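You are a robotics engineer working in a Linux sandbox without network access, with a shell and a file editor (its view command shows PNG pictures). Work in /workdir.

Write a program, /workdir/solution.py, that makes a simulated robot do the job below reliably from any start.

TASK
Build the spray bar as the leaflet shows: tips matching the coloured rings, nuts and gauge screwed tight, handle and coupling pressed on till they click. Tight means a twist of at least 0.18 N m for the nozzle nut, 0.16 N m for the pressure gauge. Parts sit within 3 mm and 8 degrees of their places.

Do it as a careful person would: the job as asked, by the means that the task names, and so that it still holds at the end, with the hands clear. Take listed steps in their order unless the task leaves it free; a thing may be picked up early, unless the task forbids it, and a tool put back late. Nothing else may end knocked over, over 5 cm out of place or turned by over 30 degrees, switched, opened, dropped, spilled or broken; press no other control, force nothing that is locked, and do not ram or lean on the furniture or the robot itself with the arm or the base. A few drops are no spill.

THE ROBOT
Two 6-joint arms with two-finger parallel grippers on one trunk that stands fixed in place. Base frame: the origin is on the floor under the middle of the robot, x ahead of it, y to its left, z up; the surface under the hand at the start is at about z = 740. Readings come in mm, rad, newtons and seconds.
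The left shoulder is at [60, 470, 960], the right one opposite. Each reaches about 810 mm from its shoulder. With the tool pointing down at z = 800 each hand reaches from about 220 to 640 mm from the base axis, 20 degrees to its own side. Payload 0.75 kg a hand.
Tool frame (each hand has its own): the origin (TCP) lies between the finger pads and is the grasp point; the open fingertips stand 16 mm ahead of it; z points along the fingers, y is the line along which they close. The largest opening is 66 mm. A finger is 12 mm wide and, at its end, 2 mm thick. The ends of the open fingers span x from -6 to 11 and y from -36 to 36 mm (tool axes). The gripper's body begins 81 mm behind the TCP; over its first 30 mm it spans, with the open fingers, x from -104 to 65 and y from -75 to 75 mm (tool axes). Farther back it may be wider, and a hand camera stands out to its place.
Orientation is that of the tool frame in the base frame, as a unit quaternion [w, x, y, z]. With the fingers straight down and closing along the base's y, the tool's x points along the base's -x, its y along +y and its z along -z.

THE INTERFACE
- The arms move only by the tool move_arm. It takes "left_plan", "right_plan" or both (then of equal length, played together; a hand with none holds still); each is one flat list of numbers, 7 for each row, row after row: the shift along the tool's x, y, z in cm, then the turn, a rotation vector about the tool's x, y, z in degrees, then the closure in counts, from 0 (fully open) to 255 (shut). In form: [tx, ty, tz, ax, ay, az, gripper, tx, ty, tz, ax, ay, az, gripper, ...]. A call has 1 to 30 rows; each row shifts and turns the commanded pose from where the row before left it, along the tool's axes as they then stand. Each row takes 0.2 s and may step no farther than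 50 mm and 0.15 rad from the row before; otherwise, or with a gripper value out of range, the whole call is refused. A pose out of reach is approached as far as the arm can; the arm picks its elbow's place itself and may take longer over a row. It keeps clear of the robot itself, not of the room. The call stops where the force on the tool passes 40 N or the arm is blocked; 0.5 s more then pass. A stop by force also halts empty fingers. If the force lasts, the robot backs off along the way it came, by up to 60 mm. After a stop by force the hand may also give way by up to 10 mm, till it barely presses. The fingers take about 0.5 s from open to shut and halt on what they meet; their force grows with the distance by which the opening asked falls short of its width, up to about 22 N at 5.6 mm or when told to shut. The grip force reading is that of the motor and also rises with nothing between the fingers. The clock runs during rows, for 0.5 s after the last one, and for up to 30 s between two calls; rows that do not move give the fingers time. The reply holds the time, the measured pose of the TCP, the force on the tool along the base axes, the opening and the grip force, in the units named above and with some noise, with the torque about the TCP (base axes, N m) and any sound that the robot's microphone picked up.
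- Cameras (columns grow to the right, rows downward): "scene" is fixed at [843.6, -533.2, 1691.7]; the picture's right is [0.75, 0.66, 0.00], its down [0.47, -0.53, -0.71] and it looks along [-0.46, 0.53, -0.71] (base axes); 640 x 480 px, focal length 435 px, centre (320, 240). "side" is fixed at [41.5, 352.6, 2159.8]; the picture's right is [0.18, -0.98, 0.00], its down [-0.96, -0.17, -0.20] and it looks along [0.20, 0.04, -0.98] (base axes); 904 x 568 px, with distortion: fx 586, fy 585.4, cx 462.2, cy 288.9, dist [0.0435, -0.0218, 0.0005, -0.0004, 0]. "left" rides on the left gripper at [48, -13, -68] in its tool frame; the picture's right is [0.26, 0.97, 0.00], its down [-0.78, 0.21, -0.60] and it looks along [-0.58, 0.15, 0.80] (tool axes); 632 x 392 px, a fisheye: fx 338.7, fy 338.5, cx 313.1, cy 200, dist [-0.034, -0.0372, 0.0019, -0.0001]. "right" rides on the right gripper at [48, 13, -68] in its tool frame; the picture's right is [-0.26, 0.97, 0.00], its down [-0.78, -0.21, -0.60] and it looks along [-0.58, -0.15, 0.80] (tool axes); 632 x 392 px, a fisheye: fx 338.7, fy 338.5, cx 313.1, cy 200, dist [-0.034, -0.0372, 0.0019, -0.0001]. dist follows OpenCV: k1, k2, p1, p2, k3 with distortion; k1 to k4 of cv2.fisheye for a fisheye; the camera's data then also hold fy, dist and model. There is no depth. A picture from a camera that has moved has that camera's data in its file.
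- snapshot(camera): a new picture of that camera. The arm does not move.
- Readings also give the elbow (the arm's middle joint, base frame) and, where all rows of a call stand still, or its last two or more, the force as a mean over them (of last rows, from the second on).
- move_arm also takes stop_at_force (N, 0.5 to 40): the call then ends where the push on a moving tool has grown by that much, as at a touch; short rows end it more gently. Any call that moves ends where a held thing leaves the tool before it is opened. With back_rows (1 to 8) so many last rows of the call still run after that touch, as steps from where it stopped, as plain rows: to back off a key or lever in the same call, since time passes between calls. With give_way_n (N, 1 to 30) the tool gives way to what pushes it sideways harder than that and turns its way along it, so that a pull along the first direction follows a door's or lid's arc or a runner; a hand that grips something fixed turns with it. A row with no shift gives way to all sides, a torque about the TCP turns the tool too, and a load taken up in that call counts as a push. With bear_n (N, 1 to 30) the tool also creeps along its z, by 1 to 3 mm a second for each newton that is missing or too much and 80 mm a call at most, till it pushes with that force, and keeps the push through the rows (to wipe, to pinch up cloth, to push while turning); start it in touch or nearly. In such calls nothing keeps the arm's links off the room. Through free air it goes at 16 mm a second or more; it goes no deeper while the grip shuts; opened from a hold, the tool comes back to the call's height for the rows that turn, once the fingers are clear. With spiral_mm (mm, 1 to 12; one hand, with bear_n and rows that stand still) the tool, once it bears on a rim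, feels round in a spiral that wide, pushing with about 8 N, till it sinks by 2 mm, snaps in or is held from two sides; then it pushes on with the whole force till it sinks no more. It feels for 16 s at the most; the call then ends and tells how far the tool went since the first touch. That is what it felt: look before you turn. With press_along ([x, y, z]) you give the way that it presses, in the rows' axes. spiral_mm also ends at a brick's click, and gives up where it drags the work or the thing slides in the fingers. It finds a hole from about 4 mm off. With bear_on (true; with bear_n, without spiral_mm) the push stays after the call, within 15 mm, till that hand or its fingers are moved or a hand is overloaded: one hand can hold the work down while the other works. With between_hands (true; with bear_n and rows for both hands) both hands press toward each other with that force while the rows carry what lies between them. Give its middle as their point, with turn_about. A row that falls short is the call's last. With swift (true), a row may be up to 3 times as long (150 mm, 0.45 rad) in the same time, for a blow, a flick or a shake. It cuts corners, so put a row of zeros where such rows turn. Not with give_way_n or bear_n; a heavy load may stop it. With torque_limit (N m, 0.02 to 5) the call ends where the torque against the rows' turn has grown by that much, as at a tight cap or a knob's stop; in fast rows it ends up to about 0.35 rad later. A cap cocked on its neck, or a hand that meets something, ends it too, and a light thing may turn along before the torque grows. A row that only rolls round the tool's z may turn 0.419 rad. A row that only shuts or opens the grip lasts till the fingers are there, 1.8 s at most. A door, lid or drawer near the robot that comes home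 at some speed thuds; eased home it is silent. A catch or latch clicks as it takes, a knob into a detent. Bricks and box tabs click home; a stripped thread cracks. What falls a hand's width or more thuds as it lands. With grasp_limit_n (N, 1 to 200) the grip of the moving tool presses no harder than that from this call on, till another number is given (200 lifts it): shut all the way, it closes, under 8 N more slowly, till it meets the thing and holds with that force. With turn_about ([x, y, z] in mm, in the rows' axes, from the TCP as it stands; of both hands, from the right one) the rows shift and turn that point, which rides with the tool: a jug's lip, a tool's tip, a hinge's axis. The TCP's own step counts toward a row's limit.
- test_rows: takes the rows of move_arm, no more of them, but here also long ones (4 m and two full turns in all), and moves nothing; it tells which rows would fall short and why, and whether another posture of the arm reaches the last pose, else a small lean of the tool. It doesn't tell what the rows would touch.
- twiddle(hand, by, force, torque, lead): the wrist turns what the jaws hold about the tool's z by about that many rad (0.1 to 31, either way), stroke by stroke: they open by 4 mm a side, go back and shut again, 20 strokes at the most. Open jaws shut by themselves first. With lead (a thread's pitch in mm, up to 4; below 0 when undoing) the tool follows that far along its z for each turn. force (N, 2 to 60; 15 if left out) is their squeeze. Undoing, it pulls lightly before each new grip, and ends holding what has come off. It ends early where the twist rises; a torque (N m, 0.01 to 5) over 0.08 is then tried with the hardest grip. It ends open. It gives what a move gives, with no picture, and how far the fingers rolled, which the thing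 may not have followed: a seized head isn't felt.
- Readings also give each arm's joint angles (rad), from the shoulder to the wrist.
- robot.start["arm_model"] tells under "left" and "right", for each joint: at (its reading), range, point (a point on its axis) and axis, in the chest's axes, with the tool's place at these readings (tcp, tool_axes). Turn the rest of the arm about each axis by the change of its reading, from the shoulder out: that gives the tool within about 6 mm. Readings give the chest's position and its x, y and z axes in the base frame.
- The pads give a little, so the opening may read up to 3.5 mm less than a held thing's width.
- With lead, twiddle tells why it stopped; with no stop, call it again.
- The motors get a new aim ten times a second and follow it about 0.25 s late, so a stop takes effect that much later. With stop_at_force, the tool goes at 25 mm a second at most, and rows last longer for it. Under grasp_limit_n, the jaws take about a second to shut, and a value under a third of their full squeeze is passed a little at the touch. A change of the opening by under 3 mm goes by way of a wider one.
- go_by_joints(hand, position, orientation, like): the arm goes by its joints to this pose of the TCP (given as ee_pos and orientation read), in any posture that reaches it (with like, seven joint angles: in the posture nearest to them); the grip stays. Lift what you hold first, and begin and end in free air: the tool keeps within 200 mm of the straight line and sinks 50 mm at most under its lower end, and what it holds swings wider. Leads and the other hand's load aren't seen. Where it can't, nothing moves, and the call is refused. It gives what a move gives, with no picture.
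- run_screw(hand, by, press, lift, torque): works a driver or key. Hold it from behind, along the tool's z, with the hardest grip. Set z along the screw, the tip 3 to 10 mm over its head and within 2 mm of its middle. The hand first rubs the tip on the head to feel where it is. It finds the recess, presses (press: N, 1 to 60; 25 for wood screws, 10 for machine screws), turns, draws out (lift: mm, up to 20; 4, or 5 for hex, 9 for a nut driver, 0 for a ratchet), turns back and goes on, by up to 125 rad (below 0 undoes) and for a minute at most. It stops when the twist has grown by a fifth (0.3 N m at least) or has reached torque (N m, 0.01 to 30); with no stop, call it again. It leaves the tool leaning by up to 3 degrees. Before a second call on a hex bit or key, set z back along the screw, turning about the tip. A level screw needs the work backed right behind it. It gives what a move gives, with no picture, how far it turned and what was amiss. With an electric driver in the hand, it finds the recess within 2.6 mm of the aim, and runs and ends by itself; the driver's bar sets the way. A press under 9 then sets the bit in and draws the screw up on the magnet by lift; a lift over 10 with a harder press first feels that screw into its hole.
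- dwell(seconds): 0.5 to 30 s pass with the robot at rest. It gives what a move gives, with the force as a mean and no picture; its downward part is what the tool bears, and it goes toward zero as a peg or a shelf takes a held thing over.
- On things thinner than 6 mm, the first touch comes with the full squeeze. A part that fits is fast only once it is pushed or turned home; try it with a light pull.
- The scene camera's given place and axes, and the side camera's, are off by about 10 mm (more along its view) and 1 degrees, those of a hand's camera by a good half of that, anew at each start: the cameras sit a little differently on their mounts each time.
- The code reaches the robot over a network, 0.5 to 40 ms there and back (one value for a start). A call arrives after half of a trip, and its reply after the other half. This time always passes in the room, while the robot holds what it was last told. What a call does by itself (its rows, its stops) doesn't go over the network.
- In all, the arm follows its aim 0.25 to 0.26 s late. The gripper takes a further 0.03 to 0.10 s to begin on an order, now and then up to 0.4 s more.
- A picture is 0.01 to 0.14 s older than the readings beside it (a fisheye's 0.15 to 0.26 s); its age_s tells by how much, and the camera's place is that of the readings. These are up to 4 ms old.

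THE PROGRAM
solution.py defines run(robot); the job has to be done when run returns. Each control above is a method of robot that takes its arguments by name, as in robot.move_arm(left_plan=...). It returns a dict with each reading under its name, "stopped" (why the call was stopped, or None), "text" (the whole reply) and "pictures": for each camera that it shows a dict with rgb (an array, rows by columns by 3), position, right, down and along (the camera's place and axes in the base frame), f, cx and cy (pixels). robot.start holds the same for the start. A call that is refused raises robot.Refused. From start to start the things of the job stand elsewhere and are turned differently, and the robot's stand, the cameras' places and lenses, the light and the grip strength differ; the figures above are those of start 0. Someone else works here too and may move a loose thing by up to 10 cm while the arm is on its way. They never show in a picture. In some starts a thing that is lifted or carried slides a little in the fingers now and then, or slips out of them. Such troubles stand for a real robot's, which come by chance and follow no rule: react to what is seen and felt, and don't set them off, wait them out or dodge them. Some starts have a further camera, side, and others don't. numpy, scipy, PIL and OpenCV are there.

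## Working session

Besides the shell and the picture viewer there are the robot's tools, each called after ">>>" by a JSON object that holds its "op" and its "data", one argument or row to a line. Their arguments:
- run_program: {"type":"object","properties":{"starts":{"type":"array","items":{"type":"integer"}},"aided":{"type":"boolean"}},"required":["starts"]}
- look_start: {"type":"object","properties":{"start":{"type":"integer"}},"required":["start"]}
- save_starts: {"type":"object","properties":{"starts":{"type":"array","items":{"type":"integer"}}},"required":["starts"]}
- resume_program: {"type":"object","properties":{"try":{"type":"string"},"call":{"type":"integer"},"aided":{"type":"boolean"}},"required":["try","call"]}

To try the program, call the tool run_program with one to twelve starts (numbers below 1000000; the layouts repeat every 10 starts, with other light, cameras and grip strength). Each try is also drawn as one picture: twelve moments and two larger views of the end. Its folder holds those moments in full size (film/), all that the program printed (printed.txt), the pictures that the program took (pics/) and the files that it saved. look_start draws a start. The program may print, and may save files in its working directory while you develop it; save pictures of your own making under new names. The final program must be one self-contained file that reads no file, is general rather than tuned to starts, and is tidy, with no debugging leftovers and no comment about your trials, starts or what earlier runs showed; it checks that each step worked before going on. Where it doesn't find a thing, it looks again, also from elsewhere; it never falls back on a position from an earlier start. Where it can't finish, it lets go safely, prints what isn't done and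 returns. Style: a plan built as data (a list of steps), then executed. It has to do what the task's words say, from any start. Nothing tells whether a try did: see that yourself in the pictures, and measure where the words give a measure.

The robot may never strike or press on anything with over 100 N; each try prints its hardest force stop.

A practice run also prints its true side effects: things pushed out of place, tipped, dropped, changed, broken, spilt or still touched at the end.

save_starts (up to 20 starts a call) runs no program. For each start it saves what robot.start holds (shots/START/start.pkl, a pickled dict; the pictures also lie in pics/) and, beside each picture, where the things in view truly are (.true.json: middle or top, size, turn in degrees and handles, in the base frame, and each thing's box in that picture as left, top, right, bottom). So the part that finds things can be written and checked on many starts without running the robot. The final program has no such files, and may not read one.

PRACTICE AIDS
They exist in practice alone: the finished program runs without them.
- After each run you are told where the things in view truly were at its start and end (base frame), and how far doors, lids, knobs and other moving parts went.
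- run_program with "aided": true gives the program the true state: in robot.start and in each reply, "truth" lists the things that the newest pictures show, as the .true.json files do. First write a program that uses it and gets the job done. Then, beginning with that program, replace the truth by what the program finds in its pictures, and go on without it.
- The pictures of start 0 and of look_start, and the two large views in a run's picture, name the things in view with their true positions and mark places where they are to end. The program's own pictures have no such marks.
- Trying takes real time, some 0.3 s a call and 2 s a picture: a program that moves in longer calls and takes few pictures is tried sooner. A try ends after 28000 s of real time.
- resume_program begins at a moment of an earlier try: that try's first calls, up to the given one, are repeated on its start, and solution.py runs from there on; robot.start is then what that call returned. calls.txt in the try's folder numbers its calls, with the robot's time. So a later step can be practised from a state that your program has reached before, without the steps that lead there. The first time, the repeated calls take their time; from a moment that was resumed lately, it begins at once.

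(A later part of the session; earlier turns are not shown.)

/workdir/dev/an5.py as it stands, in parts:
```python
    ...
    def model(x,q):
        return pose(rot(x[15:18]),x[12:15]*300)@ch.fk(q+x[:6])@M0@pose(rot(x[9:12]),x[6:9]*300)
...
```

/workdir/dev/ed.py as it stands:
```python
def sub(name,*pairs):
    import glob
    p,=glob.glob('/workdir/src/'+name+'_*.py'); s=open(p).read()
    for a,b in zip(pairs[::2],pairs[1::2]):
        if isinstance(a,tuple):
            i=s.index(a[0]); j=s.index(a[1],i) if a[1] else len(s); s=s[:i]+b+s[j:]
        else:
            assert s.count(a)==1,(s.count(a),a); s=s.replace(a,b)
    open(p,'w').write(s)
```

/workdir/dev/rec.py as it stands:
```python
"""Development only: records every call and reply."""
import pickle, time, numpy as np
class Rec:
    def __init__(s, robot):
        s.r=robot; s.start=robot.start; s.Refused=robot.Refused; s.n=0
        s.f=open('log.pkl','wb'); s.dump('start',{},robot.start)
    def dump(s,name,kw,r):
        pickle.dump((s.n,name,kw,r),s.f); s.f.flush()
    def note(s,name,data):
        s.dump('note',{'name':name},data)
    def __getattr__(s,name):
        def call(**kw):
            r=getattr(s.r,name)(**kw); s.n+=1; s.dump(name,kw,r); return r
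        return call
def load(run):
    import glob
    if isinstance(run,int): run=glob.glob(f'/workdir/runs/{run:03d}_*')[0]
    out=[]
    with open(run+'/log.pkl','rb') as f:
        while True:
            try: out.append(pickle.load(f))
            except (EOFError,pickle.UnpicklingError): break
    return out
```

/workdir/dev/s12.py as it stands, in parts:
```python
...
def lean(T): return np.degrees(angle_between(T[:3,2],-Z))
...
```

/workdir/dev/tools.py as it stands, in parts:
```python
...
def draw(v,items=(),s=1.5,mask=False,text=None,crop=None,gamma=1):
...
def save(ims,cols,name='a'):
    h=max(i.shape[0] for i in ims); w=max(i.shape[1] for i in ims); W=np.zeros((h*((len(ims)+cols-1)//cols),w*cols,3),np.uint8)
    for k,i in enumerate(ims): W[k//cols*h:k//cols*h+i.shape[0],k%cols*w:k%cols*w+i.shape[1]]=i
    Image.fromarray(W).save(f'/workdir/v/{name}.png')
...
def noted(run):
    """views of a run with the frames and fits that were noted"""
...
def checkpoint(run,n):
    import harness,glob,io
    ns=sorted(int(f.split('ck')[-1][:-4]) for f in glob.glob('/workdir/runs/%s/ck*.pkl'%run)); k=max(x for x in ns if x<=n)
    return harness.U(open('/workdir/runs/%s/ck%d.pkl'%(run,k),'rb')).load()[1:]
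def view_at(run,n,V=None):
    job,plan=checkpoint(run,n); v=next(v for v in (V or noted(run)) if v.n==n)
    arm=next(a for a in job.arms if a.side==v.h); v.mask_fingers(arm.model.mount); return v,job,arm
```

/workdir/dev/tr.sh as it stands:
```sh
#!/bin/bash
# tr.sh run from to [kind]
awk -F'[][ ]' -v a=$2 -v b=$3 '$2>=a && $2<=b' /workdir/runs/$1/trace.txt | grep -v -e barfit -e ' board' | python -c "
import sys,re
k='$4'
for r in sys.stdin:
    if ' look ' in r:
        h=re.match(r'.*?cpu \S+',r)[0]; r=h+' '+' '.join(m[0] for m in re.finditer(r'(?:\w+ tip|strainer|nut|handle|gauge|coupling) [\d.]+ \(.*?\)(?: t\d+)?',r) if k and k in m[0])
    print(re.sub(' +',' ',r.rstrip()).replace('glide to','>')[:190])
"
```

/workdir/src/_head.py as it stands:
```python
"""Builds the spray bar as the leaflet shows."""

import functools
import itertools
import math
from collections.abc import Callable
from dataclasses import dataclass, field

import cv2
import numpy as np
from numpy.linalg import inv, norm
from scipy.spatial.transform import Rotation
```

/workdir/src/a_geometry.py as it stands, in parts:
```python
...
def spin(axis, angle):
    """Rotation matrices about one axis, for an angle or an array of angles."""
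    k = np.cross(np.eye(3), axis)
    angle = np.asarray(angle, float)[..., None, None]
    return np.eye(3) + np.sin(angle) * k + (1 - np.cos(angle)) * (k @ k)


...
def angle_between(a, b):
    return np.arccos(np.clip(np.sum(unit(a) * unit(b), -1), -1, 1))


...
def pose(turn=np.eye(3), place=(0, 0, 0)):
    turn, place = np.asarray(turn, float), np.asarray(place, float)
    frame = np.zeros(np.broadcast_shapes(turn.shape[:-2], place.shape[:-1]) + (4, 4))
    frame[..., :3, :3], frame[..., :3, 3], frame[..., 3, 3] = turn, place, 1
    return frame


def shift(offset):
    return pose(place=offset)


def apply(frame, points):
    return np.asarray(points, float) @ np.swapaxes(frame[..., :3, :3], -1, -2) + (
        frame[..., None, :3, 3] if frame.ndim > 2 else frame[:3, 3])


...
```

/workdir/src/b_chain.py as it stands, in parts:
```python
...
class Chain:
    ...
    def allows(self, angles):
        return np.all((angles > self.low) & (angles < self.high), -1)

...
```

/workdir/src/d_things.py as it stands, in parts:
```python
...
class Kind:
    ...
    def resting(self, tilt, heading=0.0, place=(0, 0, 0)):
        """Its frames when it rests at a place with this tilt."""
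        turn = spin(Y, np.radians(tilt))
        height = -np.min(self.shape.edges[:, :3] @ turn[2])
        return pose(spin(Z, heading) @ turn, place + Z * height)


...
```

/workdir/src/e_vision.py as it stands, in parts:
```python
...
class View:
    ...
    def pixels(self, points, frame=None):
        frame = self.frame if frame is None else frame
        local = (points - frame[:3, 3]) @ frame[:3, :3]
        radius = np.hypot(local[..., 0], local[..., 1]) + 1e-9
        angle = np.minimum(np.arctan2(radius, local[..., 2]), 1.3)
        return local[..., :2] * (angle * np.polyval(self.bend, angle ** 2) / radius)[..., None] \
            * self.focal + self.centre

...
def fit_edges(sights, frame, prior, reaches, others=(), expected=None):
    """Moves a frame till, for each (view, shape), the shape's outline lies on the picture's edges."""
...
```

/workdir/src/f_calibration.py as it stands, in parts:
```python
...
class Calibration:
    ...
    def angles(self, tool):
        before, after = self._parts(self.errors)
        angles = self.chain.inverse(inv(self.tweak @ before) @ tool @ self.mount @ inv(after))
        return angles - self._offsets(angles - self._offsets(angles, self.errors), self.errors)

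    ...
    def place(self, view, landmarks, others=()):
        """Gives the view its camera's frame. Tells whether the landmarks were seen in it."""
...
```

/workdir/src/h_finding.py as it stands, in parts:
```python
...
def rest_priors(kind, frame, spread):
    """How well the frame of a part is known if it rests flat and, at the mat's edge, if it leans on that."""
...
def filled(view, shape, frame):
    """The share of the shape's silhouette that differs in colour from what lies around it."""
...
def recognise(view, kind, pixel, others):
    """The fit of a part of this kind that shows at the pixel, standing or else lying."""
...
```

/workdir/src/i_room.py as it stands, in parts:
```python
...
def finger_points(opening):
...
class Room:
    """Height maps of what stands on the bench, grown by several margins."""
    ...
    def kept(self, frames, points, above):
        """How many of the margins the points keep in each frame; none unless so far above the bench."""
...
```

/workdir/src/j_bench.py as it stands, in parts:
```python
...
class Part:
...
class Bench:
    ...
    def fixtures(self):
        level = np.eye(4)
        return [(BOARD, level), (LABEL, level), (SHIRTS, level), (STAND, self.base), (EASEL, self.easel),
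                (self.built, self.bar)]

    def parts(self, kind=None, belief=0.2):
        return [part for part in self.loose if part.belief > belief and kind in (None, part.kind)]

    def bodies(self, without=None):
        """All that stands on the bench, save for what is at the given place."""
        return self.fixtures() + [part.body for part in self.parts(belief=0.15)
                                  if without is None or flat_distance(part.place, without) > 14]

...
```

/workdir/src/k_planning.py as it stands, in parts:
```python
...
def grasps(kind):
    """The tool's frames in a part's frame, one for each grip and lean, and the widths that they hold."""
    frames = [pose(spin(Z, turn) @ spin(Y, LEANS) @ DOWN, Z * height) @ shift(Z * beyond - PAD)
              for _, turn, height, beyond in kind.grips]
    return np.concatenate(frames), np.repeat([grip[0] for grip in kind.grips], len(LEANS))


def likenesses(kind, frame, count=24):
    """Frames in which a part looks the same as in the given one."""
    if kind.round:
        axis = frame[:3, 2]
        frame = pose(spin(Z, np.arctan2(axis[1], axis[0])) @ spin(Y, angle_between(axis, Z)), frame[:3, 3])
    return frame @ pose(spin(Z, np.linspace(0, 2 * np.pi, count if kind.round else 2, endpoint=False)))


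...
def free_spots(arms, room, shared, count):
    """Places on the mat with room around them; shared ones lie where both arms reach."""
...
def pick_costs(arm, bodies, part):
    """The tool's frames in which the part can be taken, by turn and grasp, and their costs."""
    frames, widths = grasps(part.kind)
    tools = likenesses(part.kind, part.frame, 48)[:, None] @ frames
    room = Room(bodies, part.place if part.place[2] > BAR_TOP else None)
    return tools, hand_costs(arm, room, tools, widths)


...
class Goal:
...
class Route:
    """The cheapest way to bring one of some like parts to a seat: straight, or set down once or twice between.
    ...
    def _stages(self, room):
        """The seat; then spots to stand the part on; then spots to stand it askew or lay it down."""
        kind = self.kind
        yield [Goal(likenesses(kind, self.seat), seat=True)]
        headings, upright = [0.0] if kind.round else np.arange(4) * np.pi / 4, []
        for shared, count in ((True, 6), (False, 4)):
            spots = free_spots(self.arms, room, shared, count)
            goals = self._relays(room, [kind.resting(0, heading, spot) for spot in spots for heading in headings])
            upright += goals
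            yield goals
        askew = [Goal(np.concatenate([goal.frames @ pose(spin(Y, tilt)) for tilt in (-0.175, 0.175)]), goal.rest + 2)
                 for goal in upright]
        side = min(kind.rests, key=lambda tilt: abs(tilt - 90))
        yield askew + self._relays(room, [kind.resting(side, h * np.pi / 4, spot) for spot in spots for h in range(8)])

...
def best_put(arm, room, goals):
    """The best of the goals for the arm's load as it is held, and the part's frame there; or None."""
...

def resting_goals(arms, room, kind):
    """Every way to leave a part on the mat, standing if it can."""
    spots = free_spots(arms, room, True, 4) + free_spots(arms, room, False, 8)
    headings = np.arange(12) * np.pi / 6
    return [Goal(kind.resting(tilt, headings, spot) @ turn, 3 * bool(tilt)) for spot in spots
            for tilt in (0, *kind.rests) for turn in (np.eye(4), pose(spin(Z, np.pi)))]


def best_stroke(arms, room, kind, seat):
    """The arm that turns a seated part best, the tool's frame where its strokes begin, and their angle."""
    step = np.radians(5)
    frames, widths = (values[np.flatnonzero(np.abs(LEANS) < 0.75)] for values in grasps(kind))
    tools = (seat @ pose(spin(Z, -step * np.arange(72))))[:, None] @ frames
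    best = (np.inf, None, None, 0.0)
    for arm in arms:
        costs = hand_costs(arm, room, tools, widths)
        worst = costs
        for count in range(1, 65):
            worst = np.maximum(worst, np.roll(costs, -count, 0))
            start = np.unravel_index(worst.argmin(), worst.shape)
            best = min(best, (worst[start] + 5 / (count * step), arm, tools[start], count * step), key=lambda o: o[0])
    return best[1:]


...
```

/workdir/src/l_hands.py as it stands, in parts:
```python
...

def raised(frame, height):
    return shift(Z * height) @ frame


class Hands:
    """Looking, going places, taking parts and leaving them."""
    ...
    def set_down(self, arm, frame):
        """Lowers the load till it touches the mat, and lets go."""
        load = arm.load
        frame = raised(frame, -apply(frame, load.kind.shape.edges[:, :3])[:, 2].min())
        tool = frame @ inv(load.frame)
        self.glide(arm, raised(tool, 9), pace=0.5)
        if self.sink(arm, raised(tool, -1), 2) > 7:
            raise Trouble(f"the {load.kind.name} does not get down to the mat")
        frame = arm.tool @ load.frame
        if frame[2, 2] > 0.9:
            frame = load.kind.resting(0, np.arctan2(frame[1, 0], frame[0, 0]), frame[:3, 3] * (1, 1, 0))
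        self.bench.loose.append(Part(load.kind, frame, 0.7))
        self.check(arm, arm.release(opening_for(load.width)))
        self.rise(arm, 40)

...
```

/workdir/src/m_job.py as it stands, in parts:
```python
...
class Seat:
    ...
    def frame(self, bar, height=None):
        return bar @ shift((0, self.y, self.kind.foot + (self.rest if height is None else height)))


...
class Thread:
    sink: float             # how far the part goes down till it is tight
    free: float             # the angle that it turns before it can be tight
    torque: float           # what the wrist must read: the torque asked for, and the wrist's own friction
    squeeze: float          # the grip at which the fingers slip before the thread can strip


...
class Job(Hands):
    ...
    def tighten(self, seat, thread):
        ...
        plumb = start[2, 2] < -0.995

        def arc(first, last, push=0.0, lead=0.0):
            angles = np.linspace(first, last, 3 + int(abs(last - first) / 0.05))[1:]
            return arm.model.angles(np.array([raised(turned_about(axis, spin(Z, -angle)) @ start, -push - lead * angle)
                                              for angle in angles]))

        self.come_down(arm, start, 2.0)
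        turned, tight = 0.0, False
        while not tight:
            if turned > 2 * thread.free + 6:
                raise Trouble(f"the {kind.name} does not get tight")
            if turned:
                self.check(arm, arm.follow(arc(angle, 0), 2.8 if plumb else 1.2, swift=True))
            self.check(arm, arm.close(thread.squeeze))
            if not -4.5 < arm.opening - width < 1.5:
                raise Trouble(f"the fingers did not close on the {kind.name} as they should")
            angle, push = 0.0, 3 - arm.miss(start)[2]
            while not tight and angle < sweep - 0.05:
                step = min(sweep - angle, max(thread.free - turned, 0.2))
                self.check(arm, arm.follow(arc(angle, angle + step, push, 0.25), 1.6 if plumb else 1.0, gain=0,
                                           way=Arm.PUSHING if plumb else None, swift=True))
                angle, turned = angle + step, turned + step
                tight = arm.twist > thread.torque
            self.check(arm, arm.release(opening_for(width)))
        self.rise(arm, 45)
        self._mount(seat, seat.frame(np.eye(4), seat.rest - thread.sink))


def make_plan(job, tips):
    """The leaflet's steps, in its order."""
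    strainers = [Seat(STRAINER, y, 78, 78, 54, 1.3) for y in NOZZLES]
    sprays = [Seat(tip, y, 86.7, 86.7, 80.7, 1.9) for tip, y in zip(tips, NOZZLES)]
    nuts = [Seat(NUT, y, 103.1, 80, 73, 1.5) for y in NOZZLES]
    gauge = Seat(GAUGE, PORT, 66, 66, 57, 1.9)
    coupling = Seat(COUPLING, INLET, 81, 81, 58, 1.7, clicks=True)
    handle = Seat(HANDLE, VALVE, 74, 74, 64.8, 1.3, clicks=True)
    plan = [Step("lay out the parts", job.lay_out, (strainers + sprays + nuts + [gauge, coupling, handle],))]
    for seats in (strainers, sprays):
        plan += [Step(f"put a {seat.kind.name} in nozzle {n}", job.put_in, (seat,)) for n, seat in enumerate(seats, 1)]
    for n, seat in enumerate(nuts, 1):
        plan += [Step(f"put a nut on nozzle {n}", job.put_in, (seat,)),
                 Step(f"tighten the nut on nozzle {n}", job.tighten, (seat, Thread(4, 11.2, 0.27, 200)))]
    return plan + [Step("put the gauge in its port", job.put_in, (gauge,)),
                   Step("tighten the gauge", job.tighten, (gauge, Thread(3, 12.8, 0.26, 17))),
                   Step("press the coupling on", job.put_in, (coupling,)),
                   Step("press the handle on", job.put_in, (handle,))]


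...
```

```bash
cd /workdir; grep -n "stroke" runs/023_start43/trace.txt | cut -c1-170 | awk 'NR>0' | sed -n 30,95p
```

```text
591:[434 729s]   stroke q5 2.82 twist 0.04 miss (0.6 0.4 1.8) lag5 -17 F [9.1, 9.5, 9.2] T [-0.28, 0.16, 0.05] w 30.0  
592:[437 736s]   stroke q5 -2.75 twist 0.04 miss (0.3 -1.1 0.4) lag5 3 F [8.7, 8.2, -3.8] T [0.06, -0.14, 0.03] w 45.0  
594:[439 738s]   stroke q5 -2.55 twist 0.03 miss (-0.8 0.2 2.7) lag5 -9 F [-9.0, -8.7, 5.1] T [0.05, 0.28, 0.04] w 29.2  
595:[440 740s]   stroke q5 -2.35 twist 0.03 miss (-0.9 0.1 2.6) lag5 -12 F [-15.0, -13.0, 4.9] T [0.34, -0.14, 0.02] w 29.2  
596:[441 742s]   stroke q5 -2.15 twist 0.08 miss (-0.9 0.4 2.9) lag5 -6 F [-8.5, -7.9, 3.9] T [0.04, 0.14, 0.09] w 29.2  
597:[442 743s]   stroke q5 -1.95 twist 0.03 miss (-1.1 0.5 2.8) lag5 -8 F [-9.1, -8.3, 3.7] T [0.01, 0.15, 0.04] w 29.2  
598:[443 745s]   stroke q5 -1.75 twist 0.05 miss (-0.9 0.7 2.6) lag5 -12 F [-9.1, -8.4, 3.7] T [0.14, -0.01, 0.05] w 29.2  
599:[444 746s]   stroke q5 -1.55 twist 0.07 miss (-0.8 0.9 2.5) lag5 -10 F [-9.6, -9.2, 2.7] T [0.17, 0.01, 0.07] w 29.2  
600:[445 748s]   stroke q5 -1.36 twist 0.09 miss (-0.6 1.2 2.6) lag5 -19 F [-7.1, -4.7, 3.4] T [-0.08, 0.23, 0.1] w 29.2  
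601:[446 749s]   stroke q5 -1.17 twist 0.22 miss (-0.3 1.6 2.5) lag5 -34 F [10.0, 10.5, 8.8] T [-0.38, 0.17, 0.23] w 29.2  
602:[447 751s]   stroke q5 -1.00 twist 0.47 miss (-0.4 1.7 2.5) lag5 -61 F [-12.3, -11.3, 3.0] T [0.12, -0.27, 0.46] w 29.4  
666:[493 827s]   stroke q5 1.28 twist 0.06 miss (0.1 0.2 2.8) lag5 -4 F [-13.4, -18.9, 3.6] T [0.15, -0.02, 0.11] w 29.4  
667:[496 833s]   stroke q5 -1.18 twist -0.01 miss (-0.4 0.8 0.4) lag5 3 F [-16.8, -15.3, 0.3] T [0.05, -0.27, -0.12] w 45.4  
669:[498 838s]   stroke q5 1.28 twist 0.03 miss (1.5 -0.0 3.0) lag5 -8 F [-12.0, -17.4, 1.2] T [0.17, -0.01, 0.09] w 29.2  
670:[501 845s]   stroke q5 -1.18 twist -0.02 miss (0.2 -0.1 0.8) lag5 3 F [-17.9, -13.7, 0.8] T [0.05, -0.18, -0.1] w 45.3  
672:[503 850s]   stroke q5 1.28 twist 0.04 miss (0.7 0.2 2.8) lag5 -9 F [-13.2, -17.3, 2.8] T [0.14, -0.15, 0.09] w 29.2  
673:[506 856s]   stroke q5 -1.18 twist 0.01 miss (-0.5 -0.4 -0.1) lag5 3 F [-16.5, -14.8, 0.9] T [0.08, -0.23, -0.09] w 45.3  
675:[508 862s]   stroke q5 1.28 twist -0.02 miss (0.6 0.3 2.8) lag5 -7 F [-15.1, -19.8, 4.4] T [0.28, -0.21, 0.08] w 29.2  
676:[511 868s]   stroke q5 -1.18 twist 0.04 miss (-0.6 1.1 0.6) lag5 3 F [-17.5, -14.6, 0.1] T [0.04, -0.26, -0.06] w 45.3  
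678:[513 873s]   stroke q5 1.28 twist -0.02 miss (1.8 0.0 2.7) lag5 -5 F [-13.5, -18.4, 2.5] T [0.36, -0.26, 0.11] w 29.2  
679:[516 880s]   stroke q5 -1.18 twist 0.05 miss (1.0 -0.1 -0.3) lag5 3 F [-17.3, -15.0, 0.1] T [0.09, -0.24, -0.05] w 45.3  
681:[518 883s]   stroke q5 -0.39 twist -0.05 miss (-0.2 -0.1 3.0) lag5 4 F [11.2, 10.2, 1.8] T [-0.05, 0.3, 0.05] w 29.2  
682:[519 884s]   stroke q5 -0.13 twist -0.07 miss (-0.2 -0.1 3.3) lag5 -6 F [6.1, 5.1, -2.5] T [0.31, -0.07, -0.04] w 29.2  
683:[520 886s]   stroke q5 0.15 twist -0.07 miss (-0.1 0.1 2.8) lag5 -0 F [-3.0, -4.0, 5.5] T [0.12, 0.2, 0.02] w 29.2  
684:[521 887s]   stroke q5 0.42 twist -0.10 miss (0.1 0.2 3.0) lag5 -0 F [-9.5, -11.8, 4.6] T [0.3, 0.15, 0.02] w 29.2  
685:[522 888s]   stroke q5 0.66 twist 0.05 miss (-0.0 0.3 2.9) lag5 -13 F [-7.0, -8.8, 4.4] T [0.08, 0.07, 0.09] w 29.2  
686:[523 890s]   stroke q5 0.91 twist -0.09 miss (0.3 0.2 2.8) lag5 -2 F [-12.1, -16.4, 3.1] T [0.4, 0.08, 0.05] w 29.2  
687:[524 891s]   stroke q5 1.12 twist -0.03 miss (0.4 0.3 2.8) lag5 -8 F [-13.2, -17.2, 3.3] T [0.35, -0.15, 0.08] w 29.2  
688:[525 892s]   stroke q5 1.27 twist 0.12 miss (0.4 0.3 2.7) lag5 -19 F [-13.5, -19.3, 3.5] T [0.22, -0.16, 0.2] w 29.2  
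689:[528 899s]   stroke q5 -1.18 twist 0.00 miss (-0.2 0.3 0.5) lag5 3 F [-10.3, -8.5, 0.5] T [0.03, -0.18, -0.07] w 45.3  
691:[530 901s]   stroke q5 -1.03 twist 0.30 miss (-0.2 0.5 2.8) lag5 -38 F [16.5, 13.4, 0.8] T [-0.24, 0.37, 0.48] w 29.2  
776:[587 998s]   stroke q5 2.73 twist 0.01 miss (0.1 -0.3 2.1) lag5 -10 F [1.2, -2.7, 8.4] T [-0.04, -0.05, 0.01] w 30.0  
777:[590 1004s]   stroke q5 -2.84 twist -0.01 miss (0.2 1.9 -2.1) lag5 3 F [17.1, -17.6, -2.0] T [0.25, 0.15, -0.01] w 45.0  
779:[592 1012s]   stroke q5 2.72 twist 0.06 miss (-1.7 0.2 2.3) lag5 -20 F [1.3, -1.9, 8.5] T [-0.14, -0.25, 0.05] w 29.2  
780:[595 1018s]   stroke q5 -2.85 twist -0.03 miss (0.4 -0.2 0.6) lag5 3 F [12.5, -12.6, -2.6] T [0.07, -0.01, -0.03] w 45.3  
782:[597 1021s]   stroke q5 -2.66 twist 0.09 miss (0.2 -0.4 3.0) lag5 -12 F [-3.3, 3.9, 5.6] T [0.2, 0.25, 0.09] w 29.8  
783:[598 1022s]   stroke q5 -2.46 twist 0.02 miss (0.1 -0.3 2.9) lag5 -14 F [-1.6, 2.5, 5.8] T [0.28, 0.29, 0.03] w 29.8  
784:[599 1024s]   stroke q5 -2.26 twist 0.04 miss (0.3 -0.4 2.9) lag5 -17 F [9.1, -9.5, 9.4] T [0.21, 0.25, 0.04] w 29.8  
785:[600 1026s]   stroke q5 -2.06 twist 0.04 miss (0.1 -0.4 2.8) lag5 -14 F [-2.1, 2.5, 4.7] T [0.26, 0.3, 0.05] w 29.8  
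786:[601 1027s]   stroke q5 -1.85 twist 0.08 miss (0.5 -0.3 2.7) lag5 -12 F [-3.6, 4.4, 6.1] T [0.21, 0.21, 0.08] w 29.8  
787:[602 1029s]   stroke q5 -1.66 twist 0.07 miss (0.4 -0.3 2.6) lag5 -14 F [-3.3, 3.0, 5.4] T [0.26, 0.29, 0.07] w 29.8  
788:[603 1030s]   stroke q5 -1.46 twist 0.06 miss (0.4 -0.6 2.7) lag5 -15 F [-0.6, 0.5, 5.5] T [0.19, 0.19, 0.06] w 29.8  
789:[604 1032s]   stroke q5 -1.27 twist 0.23 miss (0.4 -0.5 2.6) lag5 -30 F [-4.8, 4.8, 4.0] T [0.27, 0.11, 0.23] w 29.8  
790:[605 1033s]   stroke q5 -1.07 twist 0.21 miss (0.4 -0.4 2.2) lag5 -30 F [0.0, -0.7, 5.7] T [0.25, 0.15, 0.21] w 30.0  
791:[606 1035s]   stroke q5 -0.87 twist 0.24 miss (-0.6 -0.4 2.5) lag5 -27 F [-10.1, 9.7, 1.7] T [-0.11, -0.27, 0.24] w 29.2  
792:[607 1036s]   stroke q5 -0.70 twist 0.47 miss (-1.8 -0.4 2.3) lag5 -59 F [-11.4, 11.5, 3.8] T [-0.25, -0.11, 0.47] w 29.2  
832:[637 1085s]   stroke q5 2.74 twist 0.13 miss (-0.5 -1.2 -0.9) lag5 -11 F [5.7, 1.9, 10.2] T [-0.11, 0.26, 0.14] w 49.2  
833:[640 1091s]   stroke q5 -2.74 twist -0.04 miss (-0.2 0.6 -3.1) lag5 3 F [10.1, 4.2, -5.9] T [0.12, -0.13, -0.04] w 64.2  
835:[642 1099s]   stroke q5 2.74 twist 0.04 miss (0.6 -0.2 2.1) lag5 -14 F [5.2, 1.9, 8.8] T [-0.04, 0.17, 0.05] w 49.2  
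836:[645 1106s]   stroke q5 -2.75 twist -0.02 miss (-0.4 0.5 -0.2) lag5 3 F [9.5, 5.3, -4.4] T [0.13, -0.21, -0.03] w 64.2  
838:[647 1110s]   stroke q5 -0.95 twist 0.13 miss (0.3 1.6 2.8) lag5 -16 F [-1.9, -1.3, 2.7] T [-0.08, 0.04, 0.13] w 49.2  
839:[648 1112s]   stroke q5 -0.74 twist 0.02 miss (0.3 1.7 2.8) lag5 -11 F [-2.9, -0.5, 0.6] T [0.1, 0.12, 0.03] w 49.2  
840:[649 1113s]   stroke q5 -0.55 twist 0.03 miss (0.8 1.7 2.7) lag5 -12 F [0.9, 1.0, 1.9] T [-0.03, 0.11, 0.03] w 49.2  
841:[650 1115s]   stroke q5 -0.36 twist 0.10 miss (1.0 1.4 2.7) lag5 -19 F [0.6, 0.0, 3.0] T [-0.27, -0.04, 0.09] w 49.2  
842:[651 1116s]   stroke q5 -0.15 twist 0.02 miss (1.1 1.3 2.8) lag5 -13 F [0.1, 0.7, 3.5] T [-0.12, 0.12, 0.02] w 49.2  
843:[652 1118s]   stroke q5 0.05 twist 0.10 miss (1.2 1.1 2.7) lag5 -14 F [0.3, 1.1, 3.8] T [-0.22, -0.06, 0.09] w 49.2  
844:[653 1119s]   stroke q5 0.25 twist 0.04 miss (1.0 1.1 2.7) lag5 -8 F [0.2, 0.6, 4.3] T [0.0, -0.16, 0.03] w 49.2  
845:[654 1121s]   stroke q5 0.44 twist 0.11 miss (1.4 0.8 2.6) lag5 -15 F [-0.7, 0.0, 5.6] T [-0.22, -0.2, 0.1] w 49.2  
846:[655 1122s]   stroke q5 0.65 twist 0.02 miss (1.2 0.7 2.6) lag5 -9 F [0.0, 0.5, 3.3] T [0.13, -0.24, 0.01] w 49.2  
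847:[656 1124s]   stroke q5 0.85 twist 0.02 miss (1.1 0.7 2.5) lag5 -7 F [0.5, -0.6, 3.4] T [0.17, -0.11, 0.02] w 49.2  
848:[657 1126s]   stroke q5 1.05 twist 0.03 miss (1.5 0.3 2.5) lag5 -7 F [9.8, 3.0, 7.3] T [-0.1, 0.38, 0.05] w 49.2  
849:[658 1127s]   stroke q5 1.24 twist 0.07 miss (1.5 0.2 2.4) lag5 -9 F [3.1, 0.7, 7.9] T [-0.02, 0.11, 0.07] w 49.2  
850:[659 1129s]   stroke q5 1.44 twist 0.05 miss (1.4 0.2 2.4) lag5 -11 F [4.5, 1.1, 8.3] T [0.03, 0.14, 0.06] w 49.2  
851:[660 1130s]   stroke q5 1.65 twist 0.02 miss (1.3 -0.1 2.2) lag5 -5 F [8.8, 2.6, 7.6] T [-0.08, 0.36, 0.03] w 49.2  
852:[661 1132s]   stroke q5 1.84 twist 0.05 miss (1.3 -0.1 2.1) lag5 -11 F [4.1, 0.3, 7.7] T [0.03, 0.06, 0.05] w 49.2  
853:[662 1133s]   stroke q5 2.04 twist 0.05 miss (1.1 -0.0 2.3) lag5 -12 F [4.0, 1.6, 8.9] T [0.08, -0.04, 0.05] w 49.2  
```

```bash
cd /workdir/dev; cat > e30.py <<'EOF'
from ed import sub
sub('k',
'''        askew = [Goal(np.concatenate([goal.frames @ pose(spin(Y, tilt)) for tilt in (-0.175, 0.175)]), goal.rest + 2)
                 for goal in upright]
''','''        lift = kind.resting(10)[2, 3] - kind.foot
        askew = [Goal(raised(goal.frames, lift) @ pose(spin(Y, tilt)), goal.rest + 2)
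                 for goal in upright for tilt in np.radians((-10, 10))]
''',
('def resting_goals','def best_stroke'),
'''def resting_goals(arms, room, kind):
    """Every way to leave a part on the mat: best standing, else askew or lying, at worst from just above it."""
    spots = free_spots(arms, room, True, 4) + free_spots(arms, room, False, 8)
    headings, turns = np.arange(12) * np.pi / 6, pose(spin(Z, np.array([[0], [np.pi]])))
    return [Goal(np.concatenate([kind.resting(tilt, headings, spot + Z * drop) @ turns for spot in spots]).reshape(-1, 4, 4),
                 min(tilt / 5, 7) + drop / 2) for tilt in (0, 9, 17, *kind.rests) for drop in (0, 4, 8)]


''')
sub('l',
'''def raised(frame, height):
    return shift(Z * height) @ frame


''','',
'''        frame = raised(frame, -apply(frame, load.kind.shape.edges[:, :3])[:, 2].min())
''','')
sub('m',
'''    torque: float           # what the wrist must read: the torque asked for, and the wrist's own friction
''','''    torque: float           # what the wrist must read: the torque asked for, its own friction, and its noise
''',
'''        turned, tight = 0.0, False
''','''        turned, twists, tight = 0.0, [0.0] * 5, False
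''',
'''max(thread.free - turned, 0.2))''','''max(thread.free - turned, thread.step))''',
'''    squeeze: float ''','''    step: float             # the angle between two readings of the torque
    squeeze: float ''',
'''                angle, turned = angle + step, turned + step
                tight = arm.twist > thread.torque
''','''                angle, turned, twists = angle + step, turned + step, twists[1:] + [arm.twist]
                tight = twists[-1] > thread.torque or np.mean(twists) > thread.torque - 0.05
''',
'Thread(4, 11.2, 0.27, 200)','Thread(4, 11.4, 0.3, 0.2, 200)',
'Thread(3, 12.8, 0.26, 17)','Thread(3, 12.8, 0.28, 0.3, 17)')
EOF
python e30.py; cat ../src/a_geometry.py; cat lib.py
```

```text
# ---------------------------------------------------------------- geometry

X, Y, Z = np.eye(3)
DOWN = np.diag([-1.0, 1.0, -1.0])


def unit(v):
    v = np.asarray(v, float)
    return v / (np.linalg.norm(v, axis=-1, keepdims=True) + 1e-12)


def rot(v):
    return Rotation.from_rotvec(np.asarray(v, float)).as_matrix()


def spin(axis, angle):
    """Rotation matrices about one axis, for an angle or an array of angles."""
    k = np.cross(np.eye(3), axis)
    angle = np.asarray(angle, float)[..., None, None]
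    return np.eye(3) + np.sin(angle) * k + (1 - np.cos(angle)) * (k @ k)


def swing(a, b):
    """The shortest rotation that takes the direction a to the direction b."""
    axis = np.cross(a, b)
    if np.linalg.norm(axis) < 1e-9:
        axis = np.cross(a, X if abs(a[0]) < 0.9 else Y)
    return rot(unit(axis) * angle_between(a, b))


def nearest_rotation(matrix):
    u, _, v = np.linalg.svd(matrix)
    return u @ v


def angle_between(a, b):
    return np.arccos(np.clip(np.sum(unit(a) * unit(b), -1), -1, 1))


def wrap(angle, period=2 * np.pi):
    return (angle + period / 2) % period - period / 2


def pose(turn=np.eye(3), place=(0, 0, 0)):
    turn, place = np.asarray(turn, float), np.asarray(place, float)
    frame = np.zeros(np.broadcast_shapes(turn.shape[:-2], place.shape[:-1]) + (4, 4))
    frame[..., :3, :3], frame[..., :3, 3], frame[..., 3, 3] = turn, place, 1
    return frame


def shift(offset):
    return pose(place=offset)


def apply(frame, points):
    return np.asarray(points, float) @ np.swapaxes(frame[..., :3, :3], -1, -2) + (
        frame[..., None, :3, 3] if frame.ndim > 2 else frame[:3, 3])


def nudged(frame, step):
    """The frame shifted by step[:3] and turned about its own origin by step[3:]."""
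    return pose(rot(step[..., 3:]) @ frame[..., :3, :3], frame[..., :3, 3] + step[..., :3])


def gap(a, b):
    """The step that nudges frame b onto frame a."""
    turn = Rotation.from_matrix(a[..., :3, :3] @ np.swapaxes(b[..., :3, :3], -1, -2))
    return np.concatenate([a[..., :3, 3] - b[..., :3, 3], turn.as_rotvec()], -1)


def line(a, b, count):
    """So many frames on the straight way from a to b, without a itself."""
    return nudged(a, np.linspace(0, 1, count + 1)[1:, None] * gap(b, a))


def turned_about(point, turn):
    return pose(turn, point - turn @ point)


def flat_distance(a, b):
    return np.linalg.norm(np.asarray(a)[..., :2] - np.asarray(b)[..., :2], axis=-1)


def slope(function, x, step=1e-5):
    """A function's value and its derivatives, the latter along the last axis."""
    value = function(x)
    return value, np.stack([function(x + d) - value for d in np.eye(len(x)) * step], -1) / step
"""Development only: loads the source files into one namespace."""
import glob as _g
for _f in ['/workdir/src/_head.py']+sorted(_g.glob('/workdir/src/[a-z]_*.py')):
    exec(compile(open(_f).read(),_f,'exec'),globals())
np.set_printoptions(precision=2,suppress=True,linewidth=200)
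```

```bash
cd /workdir/dev; cat > e31.py <<'EOF'
from ed import sub
sub('a','''def apply(frame, points):''','''def raised(frame, height):
    return shift(Z * height) @ frame


def apply(frame, points):''')
EOF
python e31.py; cat > u7.py <<'EOF'
from tools import *
job,plan=checkpoint('023_start42',266); arm=job.arms[0]; b=job.bench; L=arm.load
room=Room(b.bodies()); t=time.time()
G=resting_goals(job.arms,room,L.kind); g,f=best_put(arm,room,G); T=f@inv(L.frame)
print(time.time()-t,g.rest,f[:3,3],np.degrees(angle_between(f[:3,2],Z)),np.degrees(angle_between(T[:3,2],-Z)))
import glob
ns=sorted(int(f.split('ck')[-1][:-4]) for f in glob.glob('/workdir/runs/023_start42/ck*.pkl')); print(ns)
job,plan=checkpoint('023_start42',ns[-2]); b=job.bench; seat=plan[0].arguments[0]; print(plan[0].words)
part=b.parts(seat.kind)[0]; print(part.frame)
for arm in job.arms:
    tools,c=pick_costs(arm,b.bodies(part.place),part)
    live=np.isfinite(c.min(0)); print(arm.side,[(int(np.degrees(LEANS[i]).round()),round(c[:,i].min(),1),int(np.degrees(angle_between(tools[c[:,i].argmin(),i,:3,2],-Z)))) for i in np.flatnonzero(live)])
r=Route(job.arms,b,[part],seat.frame(b.bar)); print(r.cost,r.arm.side,[(int(np.degrees(LEANS[i]).round()),round(x,1)) for i,x in enumerate(r.first_leg[r.arm]) if np.isfinite(x)])
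EOF
python u7.py; bash tr.sh 023_start42 225 266 | cut -c1-200 | head -50
```

```text
0.10083389282226562 3.4 [ -49.   -334.8     8.42] 17.000000000374836 57.748984454029994
[17, 43, 79, 117, 153, 171, 189, 208, 227, 266]
put a blue tip in nozzle 3
[[   1.      0.      0.    173.  ]
 [  -0.      1.      0.   -295.7 ]
 [  -0.     -0.      1.     -0.98]
 [   0.      0.      0.      1.  ]]
right [(-55, np.float64(4.4), 55), (-50, np.float64(3.8), 50), (-45, np.float64(2.5), 45), (-40, np.float64(2.0), 40), (-35, np.float64(1.7), 35), (-30, np.float64(1.6), 29), (-25, np.float64(1.3), 24), (-20, np.float64(1.4), 19), (-15, np.float64(2.9), 14), (15, np.float64(1.9), 15), (20, np.float64(1.1), 20), (25, np.float64(1.8), 25), (30, np.float64(2.4), 30), (35, np.float64(2.7), 35), (40, np.float64(2.9), 40)]
left []
[226 384s] > (0.1 -71.2 138.6) miss (0.4 -1.2 -2.4) Fz -7.1 w 26.6
[227 384s] look right bar (-0.3 -0.2 -0.7) 0.03 cpu 0.3
[227 384s] mounted yellow tip (0.2 -71.0 88.1) 0.58/60 (0.1 -71.6 88.6) tilt 0.5
[227 384s] STEP put a blue tip in nozzle 3
[227 384s] route blue tip (173.0 -295.7 -1.0) right cost 1.8 goals 1 cpu 0.2
[228 388s] go right (166.1 -294.2 104.2) lean 20 miss (-2.5 -0.5 -4.1) q [ 0.1 0.43 0.6 -0.14 1.14 -2.78]
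[229 388s] look right bar (-0.3 -0.2 -0.0) 0.03 cpu 0.5
[229 388s] TROUBLE the blue tip is not as it was seen before
[230 390s] > (171.5 -296.7 131.4) miss (2.5 0.8 3.6) Fz -5.8 w 26.6
[230 390s] route blue tip (180.5 -295.9 0.9) right cost 17.0 goals 36 cpu 3.5
[230 390s] make_room ('blue tip', '(180.5 -295.9 0.9)')
[230 390s] set_aside ('gauge', '(107.8 -348.0 34.7)')
[230 390s] route gauge (107.8 -348.0 34.7) right cost 4.1 goals 6 cpu 1.1
[231 398s] go right (105.9 -344.9 96.4) lean 5 miss (-0.8 0.6 5.9) q [ 0.02 0.48 0.66 -0.1 1.4 -2.11]
[232 398s] look right bar (-0.7 0.7 -0.3) -0.03 cpu 1.2
[233 400s] > (107.9 -348.3 68.9) miss (0.9 0.6 -5.0) Fz 2.4 w 64.5
[234 402s] > (107.9 -348.3 31.9) miss (-1.2 -0.9 -2.1) Fz 2.4 w 64.5
[235 403s] > (107.9 -348.3 23.9) miss (-2.1 1.2 -3.3) Fz 1.5 w 64.5
[236 404s] > (107.9 -348.3 38.9) miss (2.9 -1.4 6.4) Fz -4.2 w 64.5
[237 406s] > (107.9 -348.3 31.9) miss (-1.3 0.0 -3.0) Fz 2.3 w 64.5
[238 407s] > (107.9 -348.3 23.9) miss (2.1 0.5 1.5) Fz 1.4 w 64.5
[239 408s] closed 49.0 32.8 (111.5 -348.5 25.5)
[240 410s] > (111.5 -348.5 65.5) miss (-2.6 -0.3 -3.0) Fz -6.2 w 49.0
[241 413s] go right (-182.1 135.2 87.2) lean 5 miss (-1.3 -2.6 -3.2) q [ 1.06 0.57 0.89 -0.12 1.27 -2.06]
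[242 413s] load (1.5 -0.1 9.6) change (-0.9 -0.1 1.1) (-1.4 1.2 -0.4) wide 0.54/48
[242 413s] look right bar (-0.7 0.7 -0.0) -0.03 cpu 0.2
[243 415s] > (-177.0 135.2 36.7) miss (0.6 0.3 -1.1) Fz 2.7 w 49.0
[244 416s] > (-177.0 135.2 26.7) miss (1.5 0.1 2.1) Fz 2.5 w 49.0
[245 418s] > (-177.0 135.2 23.7) miss (1.2 -0.0 2.6) Fz 6.0 w 49.0
[248 422s] > (-175.4 135.6 66.4) miss (0.1 1.5 1.9) Fz -6.8 w 63.8
[248 422s] route blue tip (179.1 -295.3 1.4) right cost 12.6 goals 36 cpu 2.2
[248 422s] make_room ('blue tip', '(179.1 -295.3 1.4)')
[249 428s] go right (161.0 -294.7 90.5) lean 38 miss (-7.9 -0.7 -8.0) q [ 0.09 0.63 1.15 -0.2 0.48 -2.87]
[250 428s] look right bar (-0.7 0.7 -0.0) -0.03 cpu 0.4
[251 430s] > (173.7 -296.3 40.9) miss (6.9 1.0 7.2) Fz 1.7 w 26.9
[252 432s] > (173.7 -296.3 3.9) miss (-0.2 -0.4 -1.6) Fz 3.7 w 26.9
[253 433s] > (173.7 -296.3 -4.1) miss (3.6 -0.7 4.1) Fz 3.8 w 26.9
[254 434s] > (173.7 -296.3 10.9) miss (-3.0 -1.1 -3.9) Fz -8.8 w 26.9
[255 435s] > (173.7 -296.3 3.9) miss (1.5 0.9 1.7) Fz 3.8 w 26.9
[256 436s] > (173.7 -296.3 -4.1) miss (-2.3 1.3 -0.8) Fz 6.8 w 26.9
[257 438s] > (173.7 -296.3 10.9) miss (1.0 -0.0 -0.6) Fz -5.3 w 26.9
[258 439s] > (173.7 -296.3 3.9) miss (-0.9 -0.9 -0.4) Fz 3.9 w 26.9
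[259 440s] > (173.7 -296.3 -4.1) miss (1.9 0.6 2.8) Fz 4.1 w 26.9
[260 442s] > (173.7 -296.3 -4.1) miss (-0.7 -0.3 -0.6) Fz 4.6 w 26.9
[261 442s] closed 11.5 32.9 (172.7 -292.3 -4.6)
[262 444s] > (172.7 -292.3 35.4) miss (-2.1 -2.6 -3.6) Fz -6.9 w 11.5
[263 448s] go right (-210.3 -221.1 70.4) lean 60 miss (1.8 0.2 0.0) q [-0.09 0.83 1.9 0.78 1.41 -2.74]
[264 448s] load (15.3 -0.2 12.7) change (3.4 -0.2 -2.7) (0.1 4.7 -1.7) wide 0.54/58
[264 448s] look right bar (1.9 2.4 0.6) 0.27 cpu 0.8
[264 448s] TROUBLE there is no way to put the blue tip down as it is heldTraceback (most recent call last):
  File "/workdir/dev/u7.py", line 13, in <module>
    r=Route(job.arms,b,[part],seat.frame(b.bar)); print(r.cost,r.arm.side,[(int(np.degrees(LEANS[i]).round()),round(x,1)) for i,x in enumerate(r.first_leg[r.arm]) if np.isfinite(x)])
  File "/workdir/dev/harness.py", line 18, in new
    if after: after(r,c,time.process_time()-t,*a,**k)
              ~~~~~^^^^^^^^^^^^^^^^^^^^^^^^^^^^^^^^^^
  File "/workdir/dev/harness.py", line 38, in a_route
    def a_route(r,c,dt,route,*a,**k): log(' route',route.kind.name,f3(route.part.place),route.arm.side,'cost %.1f'%route.cost,'goals',len(route.goals),'cpu %.1f'%dt)
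                                      ~~~^^^^^^^^^^^^^^^^^^^^^^^^^^^^^^^^^^^^^^^^^^^^^^^^^^^^^^^^^^^^^^^^^^^^^^^^^^^^^^^^^^^^^^^^^^^^^^^^^^^^^^^^^^^^^^^^^^^^^^^^^^^^
  File "/workdir/dev/harness.py", line 7, in log
    print('[%d %.0fs]'%(R.n,R.t),*a,file=LOG,flush=True)
                        ^^^
AttributeError: 'NoneType' object has no attribute 'n'
```

```bash
cd /workdir/dev; cat > u7.py <<'EOF'
from tools import *
V=noted('023_start42'); v=next(v for v in V if v.n==250)
job,plan=checkpoint('023_start42',266); import harness; harness.log=lambda *a:None
b=job.bench; seat=plan[0].arguments[0]; job.arms[0].load=None
F=[f for s,f in v.items if abs(f[0,3]-179)<10][0]; part=Part(seat.kind,F,.7); b.loose.append(part); print(F)
arm=job.arms[0]; frames,widths=grasps(part.kind); tools=likenesses(part.kind,part.frame,48)[:,None]@frames; room=Room(b.bodies(part.place))
c=pick_costs(arm,b.bodies(part.place),part)[1]
for i,l in enumerate(np.degrees(LEANS).round()):
    T=tools[:,i]; lean=np.degrees(angle_between(T[:,:3,2],-Z)); ok=(lean<63)&(np.abs(T[:,2,1])<.45)
    if ok.any() and abs(l)<=75:
        T=T[ok]; q=arm.model.angles(T)
        print(l,len(T),'lean %.0f'%lean[ok].min(),'allowed',arm.chain.allows(q).sum(),arm.chain.allows(arm.model.angles(raised(T,50))).sum(),'fing',room.kept(T,finger_points(27),1.).max(),'low %.1f'%(apply(T,finger_points(27))[...,2].min(1).max()+8),'body',room.kept(T,Room.BODY,5.).max(),'%.1f'%c[:,i].min())
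r=Route(job.arms,b,[part],seat.frame(b.bar)); print(r.cost,r.arm.side,[(int(np.degrees(LEANS[i]).round()),round(float(x),1)) for i,x in enumerate(r.first_leg[r.arm]) if np.isfinite(x)])
print([(p.kind.name,p.place.round().tolist()) for p in b.parts()])
EOF
python u7.py
```

```text
[[   0.26   -0.01   -0.97  179.94]
 [   0.01   -1.      0.01 -296.43]
 [  -0.97   -0.01   -0.26    0.98]
 [   0.      0.      0.      1.  ]]
-75.0 7 lean 30 allowed 6 6 fing 5 low 1.7 body 5 2.8
-70.0 7 lean 35 allowed 7 6 fing 5 low 1.5 body 5 3.0
-65.0 7 lean 40 allowed 7 7 fing 4 low 1.5 body 5 3.6
-60.0 7 lean 45 allowed 5 5 fing 4 low 1.4 body 0 inf
-55.0 7 lean 50 allowed 5 5 fing 3 low 1.4 body 0 inf
-50.0 7 lean 55 allowed 7 7 fing 1 low 1.4 body 0 inf
-45.0 5 lean 60 allowed 4 4 fing 0 low 1.5 body 0 inf
45.0 5 lean 60 allowed 4 5 fing 0 low 0.1 body 0 inf
50.0 7 lean 55 allowed 7 5 fing 0 low 0.1 body 0 inf
55.0 7 lean 50 allowed 5 5 fing 0 low 0.2 body 0 inf
60.0 7 lean 45 allowed 5 5 fing 0 low 0.3 body 1 inf
65.0 7 lean 40 allowed 7 7 fing 0 low 0.4 body 3 inf
70.0 7 lean 35 allowed 7 7 fing 0 low 0.6 body 5 inf
75.0 7 lean 30 allowed 7 7 fing 0 low 0.9 body 5 inf
12.36390202979589 right [(-140, 12.8), (-135, 12.5), (-130, 12.2), (-125, 12.0), (-120, 11.8), (-115, 11.7), (-110, 11.6), (-105, 11.6), (-100, 11.6), (-95, 11.7), (-90, 11.8), (-85, 12.0), (-80, 12.2), (-75, 12.5), (-70, 9.4), (-65, 8.8), (-60, 6.5), (-55, 5.3), (-50, 4.4), (-45, 3.6), (-40, 2.8), (-35, 2.1), (-30, 1.5), (-25, 1.1), (-20, 0.7), (-15, 0.4), (-10, 0.2), (-5, 0.2), (0, 0.7), (5, 0.1), (10, 0.2), (15, 0.4), (20, 0.7), (25, 1.1), (30, 1.5), (35, 2.1), (40, 2.8), (45, 3.6), (50, 4.4), (55, 5.4), (60, 6.4), (70, 12.8), (75, 12.5), (80, 12.2), (85, 12.0), (90, 11.8), (95, 11.7), (100, 11.6), (105, 11.6), (110,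 11.6), (115, 11.7), (120, 11.8), (125, 12.0), (130, 12.2), (135, 12.5), (140, 12.8), (145, 13.1), (150, 13.5), (155, 14.6)]
[('nut', [-182.0, 263.0, 12.0]), ('nut', [-159.0, 341.0, 12.0]), ('yellow tip', [-157.0, -105.0, 8.0]), ('red tip', [79.0, -266.0, 7.0]), ('coupling', [88.0, -415.0, 23.0]), ('nut', [-34.0, 436.0, 13.0]), ('nut', [104.0, 427.0, 12.0]), ('handle', [-135.0, -421.0, 9.0]), ('nut', [-136.0, 433.0, 12.0]), ('gauge', [-178.0, 136.0, 34.0]), ('blue tip', [180.0, -296.0, 1.0])]
```

```bash
cd /workdir/dev; cat > e32.py <<'EOF'
from ed import sub
sub('l',
'''        """Carries the load over the best of the goals and looks. Returns the goal, the part's frame, and the bar's."""
        for attempt in range(4):
            choice = best_put(arm, Room(self.bench.bodies(), seat_place), goals)
            if not choice:
''','''        """Carries the load over the best of the goals, or else over a free spot, and looks.

        Returns the goal, the part's frame there, and the bar's frame.
        """
        for attempt in range(5):
            room = Room(self.bench.bodies(), seat_place)
            choice = best_put(arm, room, goals) or best_put(arm, room, resting_goals(self.arms, room, arm.load.kind))
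            if not choice:
''',
'''                goals = resting_goals(self.arms, Room(self.bench.bodies()), arm.load.kind)
                self.set_down(arm, self.hover_with_load(arm, goals, None, 0)[1])''',
'''                self.set_down(arm, self.hover_with_load(arm, [])[1])''',
'def hover_with_load(self, arm, goals, seat_place, height):','def hover_with_load(self, arm, goals, seat_place=None, height=45):')
sub('m','self.hover_with_load(route.arm, route.goals, None, 0)','self.hover_with_load(route.arm, route.goals)')
EOF
python e32.py; cat > u8.py <<'EOF'
from tools import *
import harness; harness.log=lambda *a:None
V=noted('023_start43'); ims=[]
for n in (453,458,468):
  try:
    n=min((v.n for v in V),key=lambda m:abs(m-n)); v,job,arm=view_at('023_start43',n,V); b=job.bench
  except Exception as e: print(e); continue
  for p in b.parts(NUT):
    if norm(p.place-v.eye)>260: continue
    o=b.fixtures()
    f=fit_edges([(v,NUT.shape)],p.frame,rest_priors(NUT,p.frame,4)[0],(4,3,2,1.5),o,p.frame)
    r=recognise(v,NUT,v.pixels(p.place),o)
    print(n,p.place,'d %.0f'%norm(p.place-v.eye),'edge %.2f seen %.2f'%(f.score,f.seen),'filled %.2f'%filled(v,NUT.shape,f.frame),'rec %.2f'%r.score,r.frame[:3,3],r.frame[2,2])
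    ims+= [draw(v,[],s=2,crop=(p.place,80)),draw(v,[(NUT.shape,r.frame)],s=2,crop=(p.place,80))]
save(ims,4)
EOF
python u8.py; bash tr.sh 023_start43 450 470 | cut -c1-200
```

```text
453 [-51.25 464.25  12.54] d 170 edge 0.40 seen 1.00 filled 0.33 rec 0.26 [-51.74 463.92  11.98] 0.9999834469353864
458 [ 88.01 204.66  11.25] d 165 edge 0.59 seen 1.00 filled 0.35 rec 0.40 [ 87.22 205.16  11.63] 0.999973748062326
467 [-51.25 464.25  12.54] d 159 edge 0.75 seen 1.00 filled 0.63 rec 0.62 [-51.37 463.34  12.75] 0.9999944556508285
[450 755s] > (-0.7 0.9 122.3) miss (0.6 -0.3 -0.2) Fz -7.2 w 45.4
[450 755s] mounted nut (0.0 0.0 81.0) 0.50/460 (0.3 -0.5 -0.4) tilt 0.5
[450 755s] STEP put a nut on nozzle 4
[450 755s] route nut (-51.3 464.2 12.5) left cost 1.2 goals 1 cpu 0.5
[451 759s] go right (-138.6 -348.0 243.9) lean 3 miss (0.0 -1.8 -2.4) q [0.14 1.62 1.89 0.01 1.31 0.13]
[452 761s] go left (-45.7 466.7 99.4) lean 19 miss (-3.1 -0.6 1.8) q [-0.15 0.92 1.52 -0.17 1.31 -0.52]
[453 761s] look left bar (0.3 -0.5 -0.0) 0.17 cpu 0.4
[453 761s] TROUBLE the nut is not as it was seen before
[454 763s] > (-56.7 462.6 132.4) miss (-0.6 -0.3 -4.0) Fz -7.2 w 45.4
[455 766s] go left (-34.6 526.3 157.8) lean 13 miss (-0.7 -0.7 -0.5) q [-0.09 1.05 1.48 0.03 1.39 0.06]
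[456 766s] look left bar (0.3 -0.5 -0.0) 0.17 cpu 0.5
[456 766s] route nut (88.0 204.7 11.3) left cost 1.7 goals 1 cpu 0.5
[457 771s] go left (82.0 204.7 92.4) lean 21 miss (1.3 2.3 2.3) q [-0.69 0.53 0.83 0.28 1.02 2.31]
[458 771s] look left bar (0.6 -1.0 0.3) 0.06 cpu 0.4
[459 773s] > (90.5 204.6 49.7) miss (0.9 0.1 0.6) Fz 3.7 w 45.0
[460 774s] > (90.5 204.6 12.7) miss (-0.0 -0.1 -0.9) Fz 3.4 w 45.0
[461 776s] > (90.5 204.6 4.7) miss (-0.3 -0.0 -1.6) Fz 3.4 w 45.0
[462 777s] closed 0.0 17.4 (89.7 203.8 2.5)
[464 780s] TROUBLE the fingers did not close on the nut as they should
[465 781s] > (87.5 201.9 47.7) miss (-0.0 -0.5 0.1) Fz -6.5 w 45.0
[465 781s] route nut (-51.3 464.2 12.5) left cost 2.1 goals 1 cpu 0.5
[466 785s] go left (-36.2 485.2 94.5) lean 19 miss (2.1 -0.3 0.5) q [-0.04 0.96 1.59 -0.3 1.15 2.3 ]
[467 785s] look left bar (0.6 -1.0 0.0) 0.06 cpu 0.4
[468 787s] > (-53.1 461.7 51.2) miss (-0.6 0.7 -1.7) Fz 3.7 w 45.0
[469 789s] > (-53.1 461.7 14.2) miss (1.6 -2.0 1.5) Fz 4.5 w 45.0
[470 790s] > (-53.1 461.7 6.2) miss (-2.6 -0.7 -0.8) Fz 4.4 w 45.0
```

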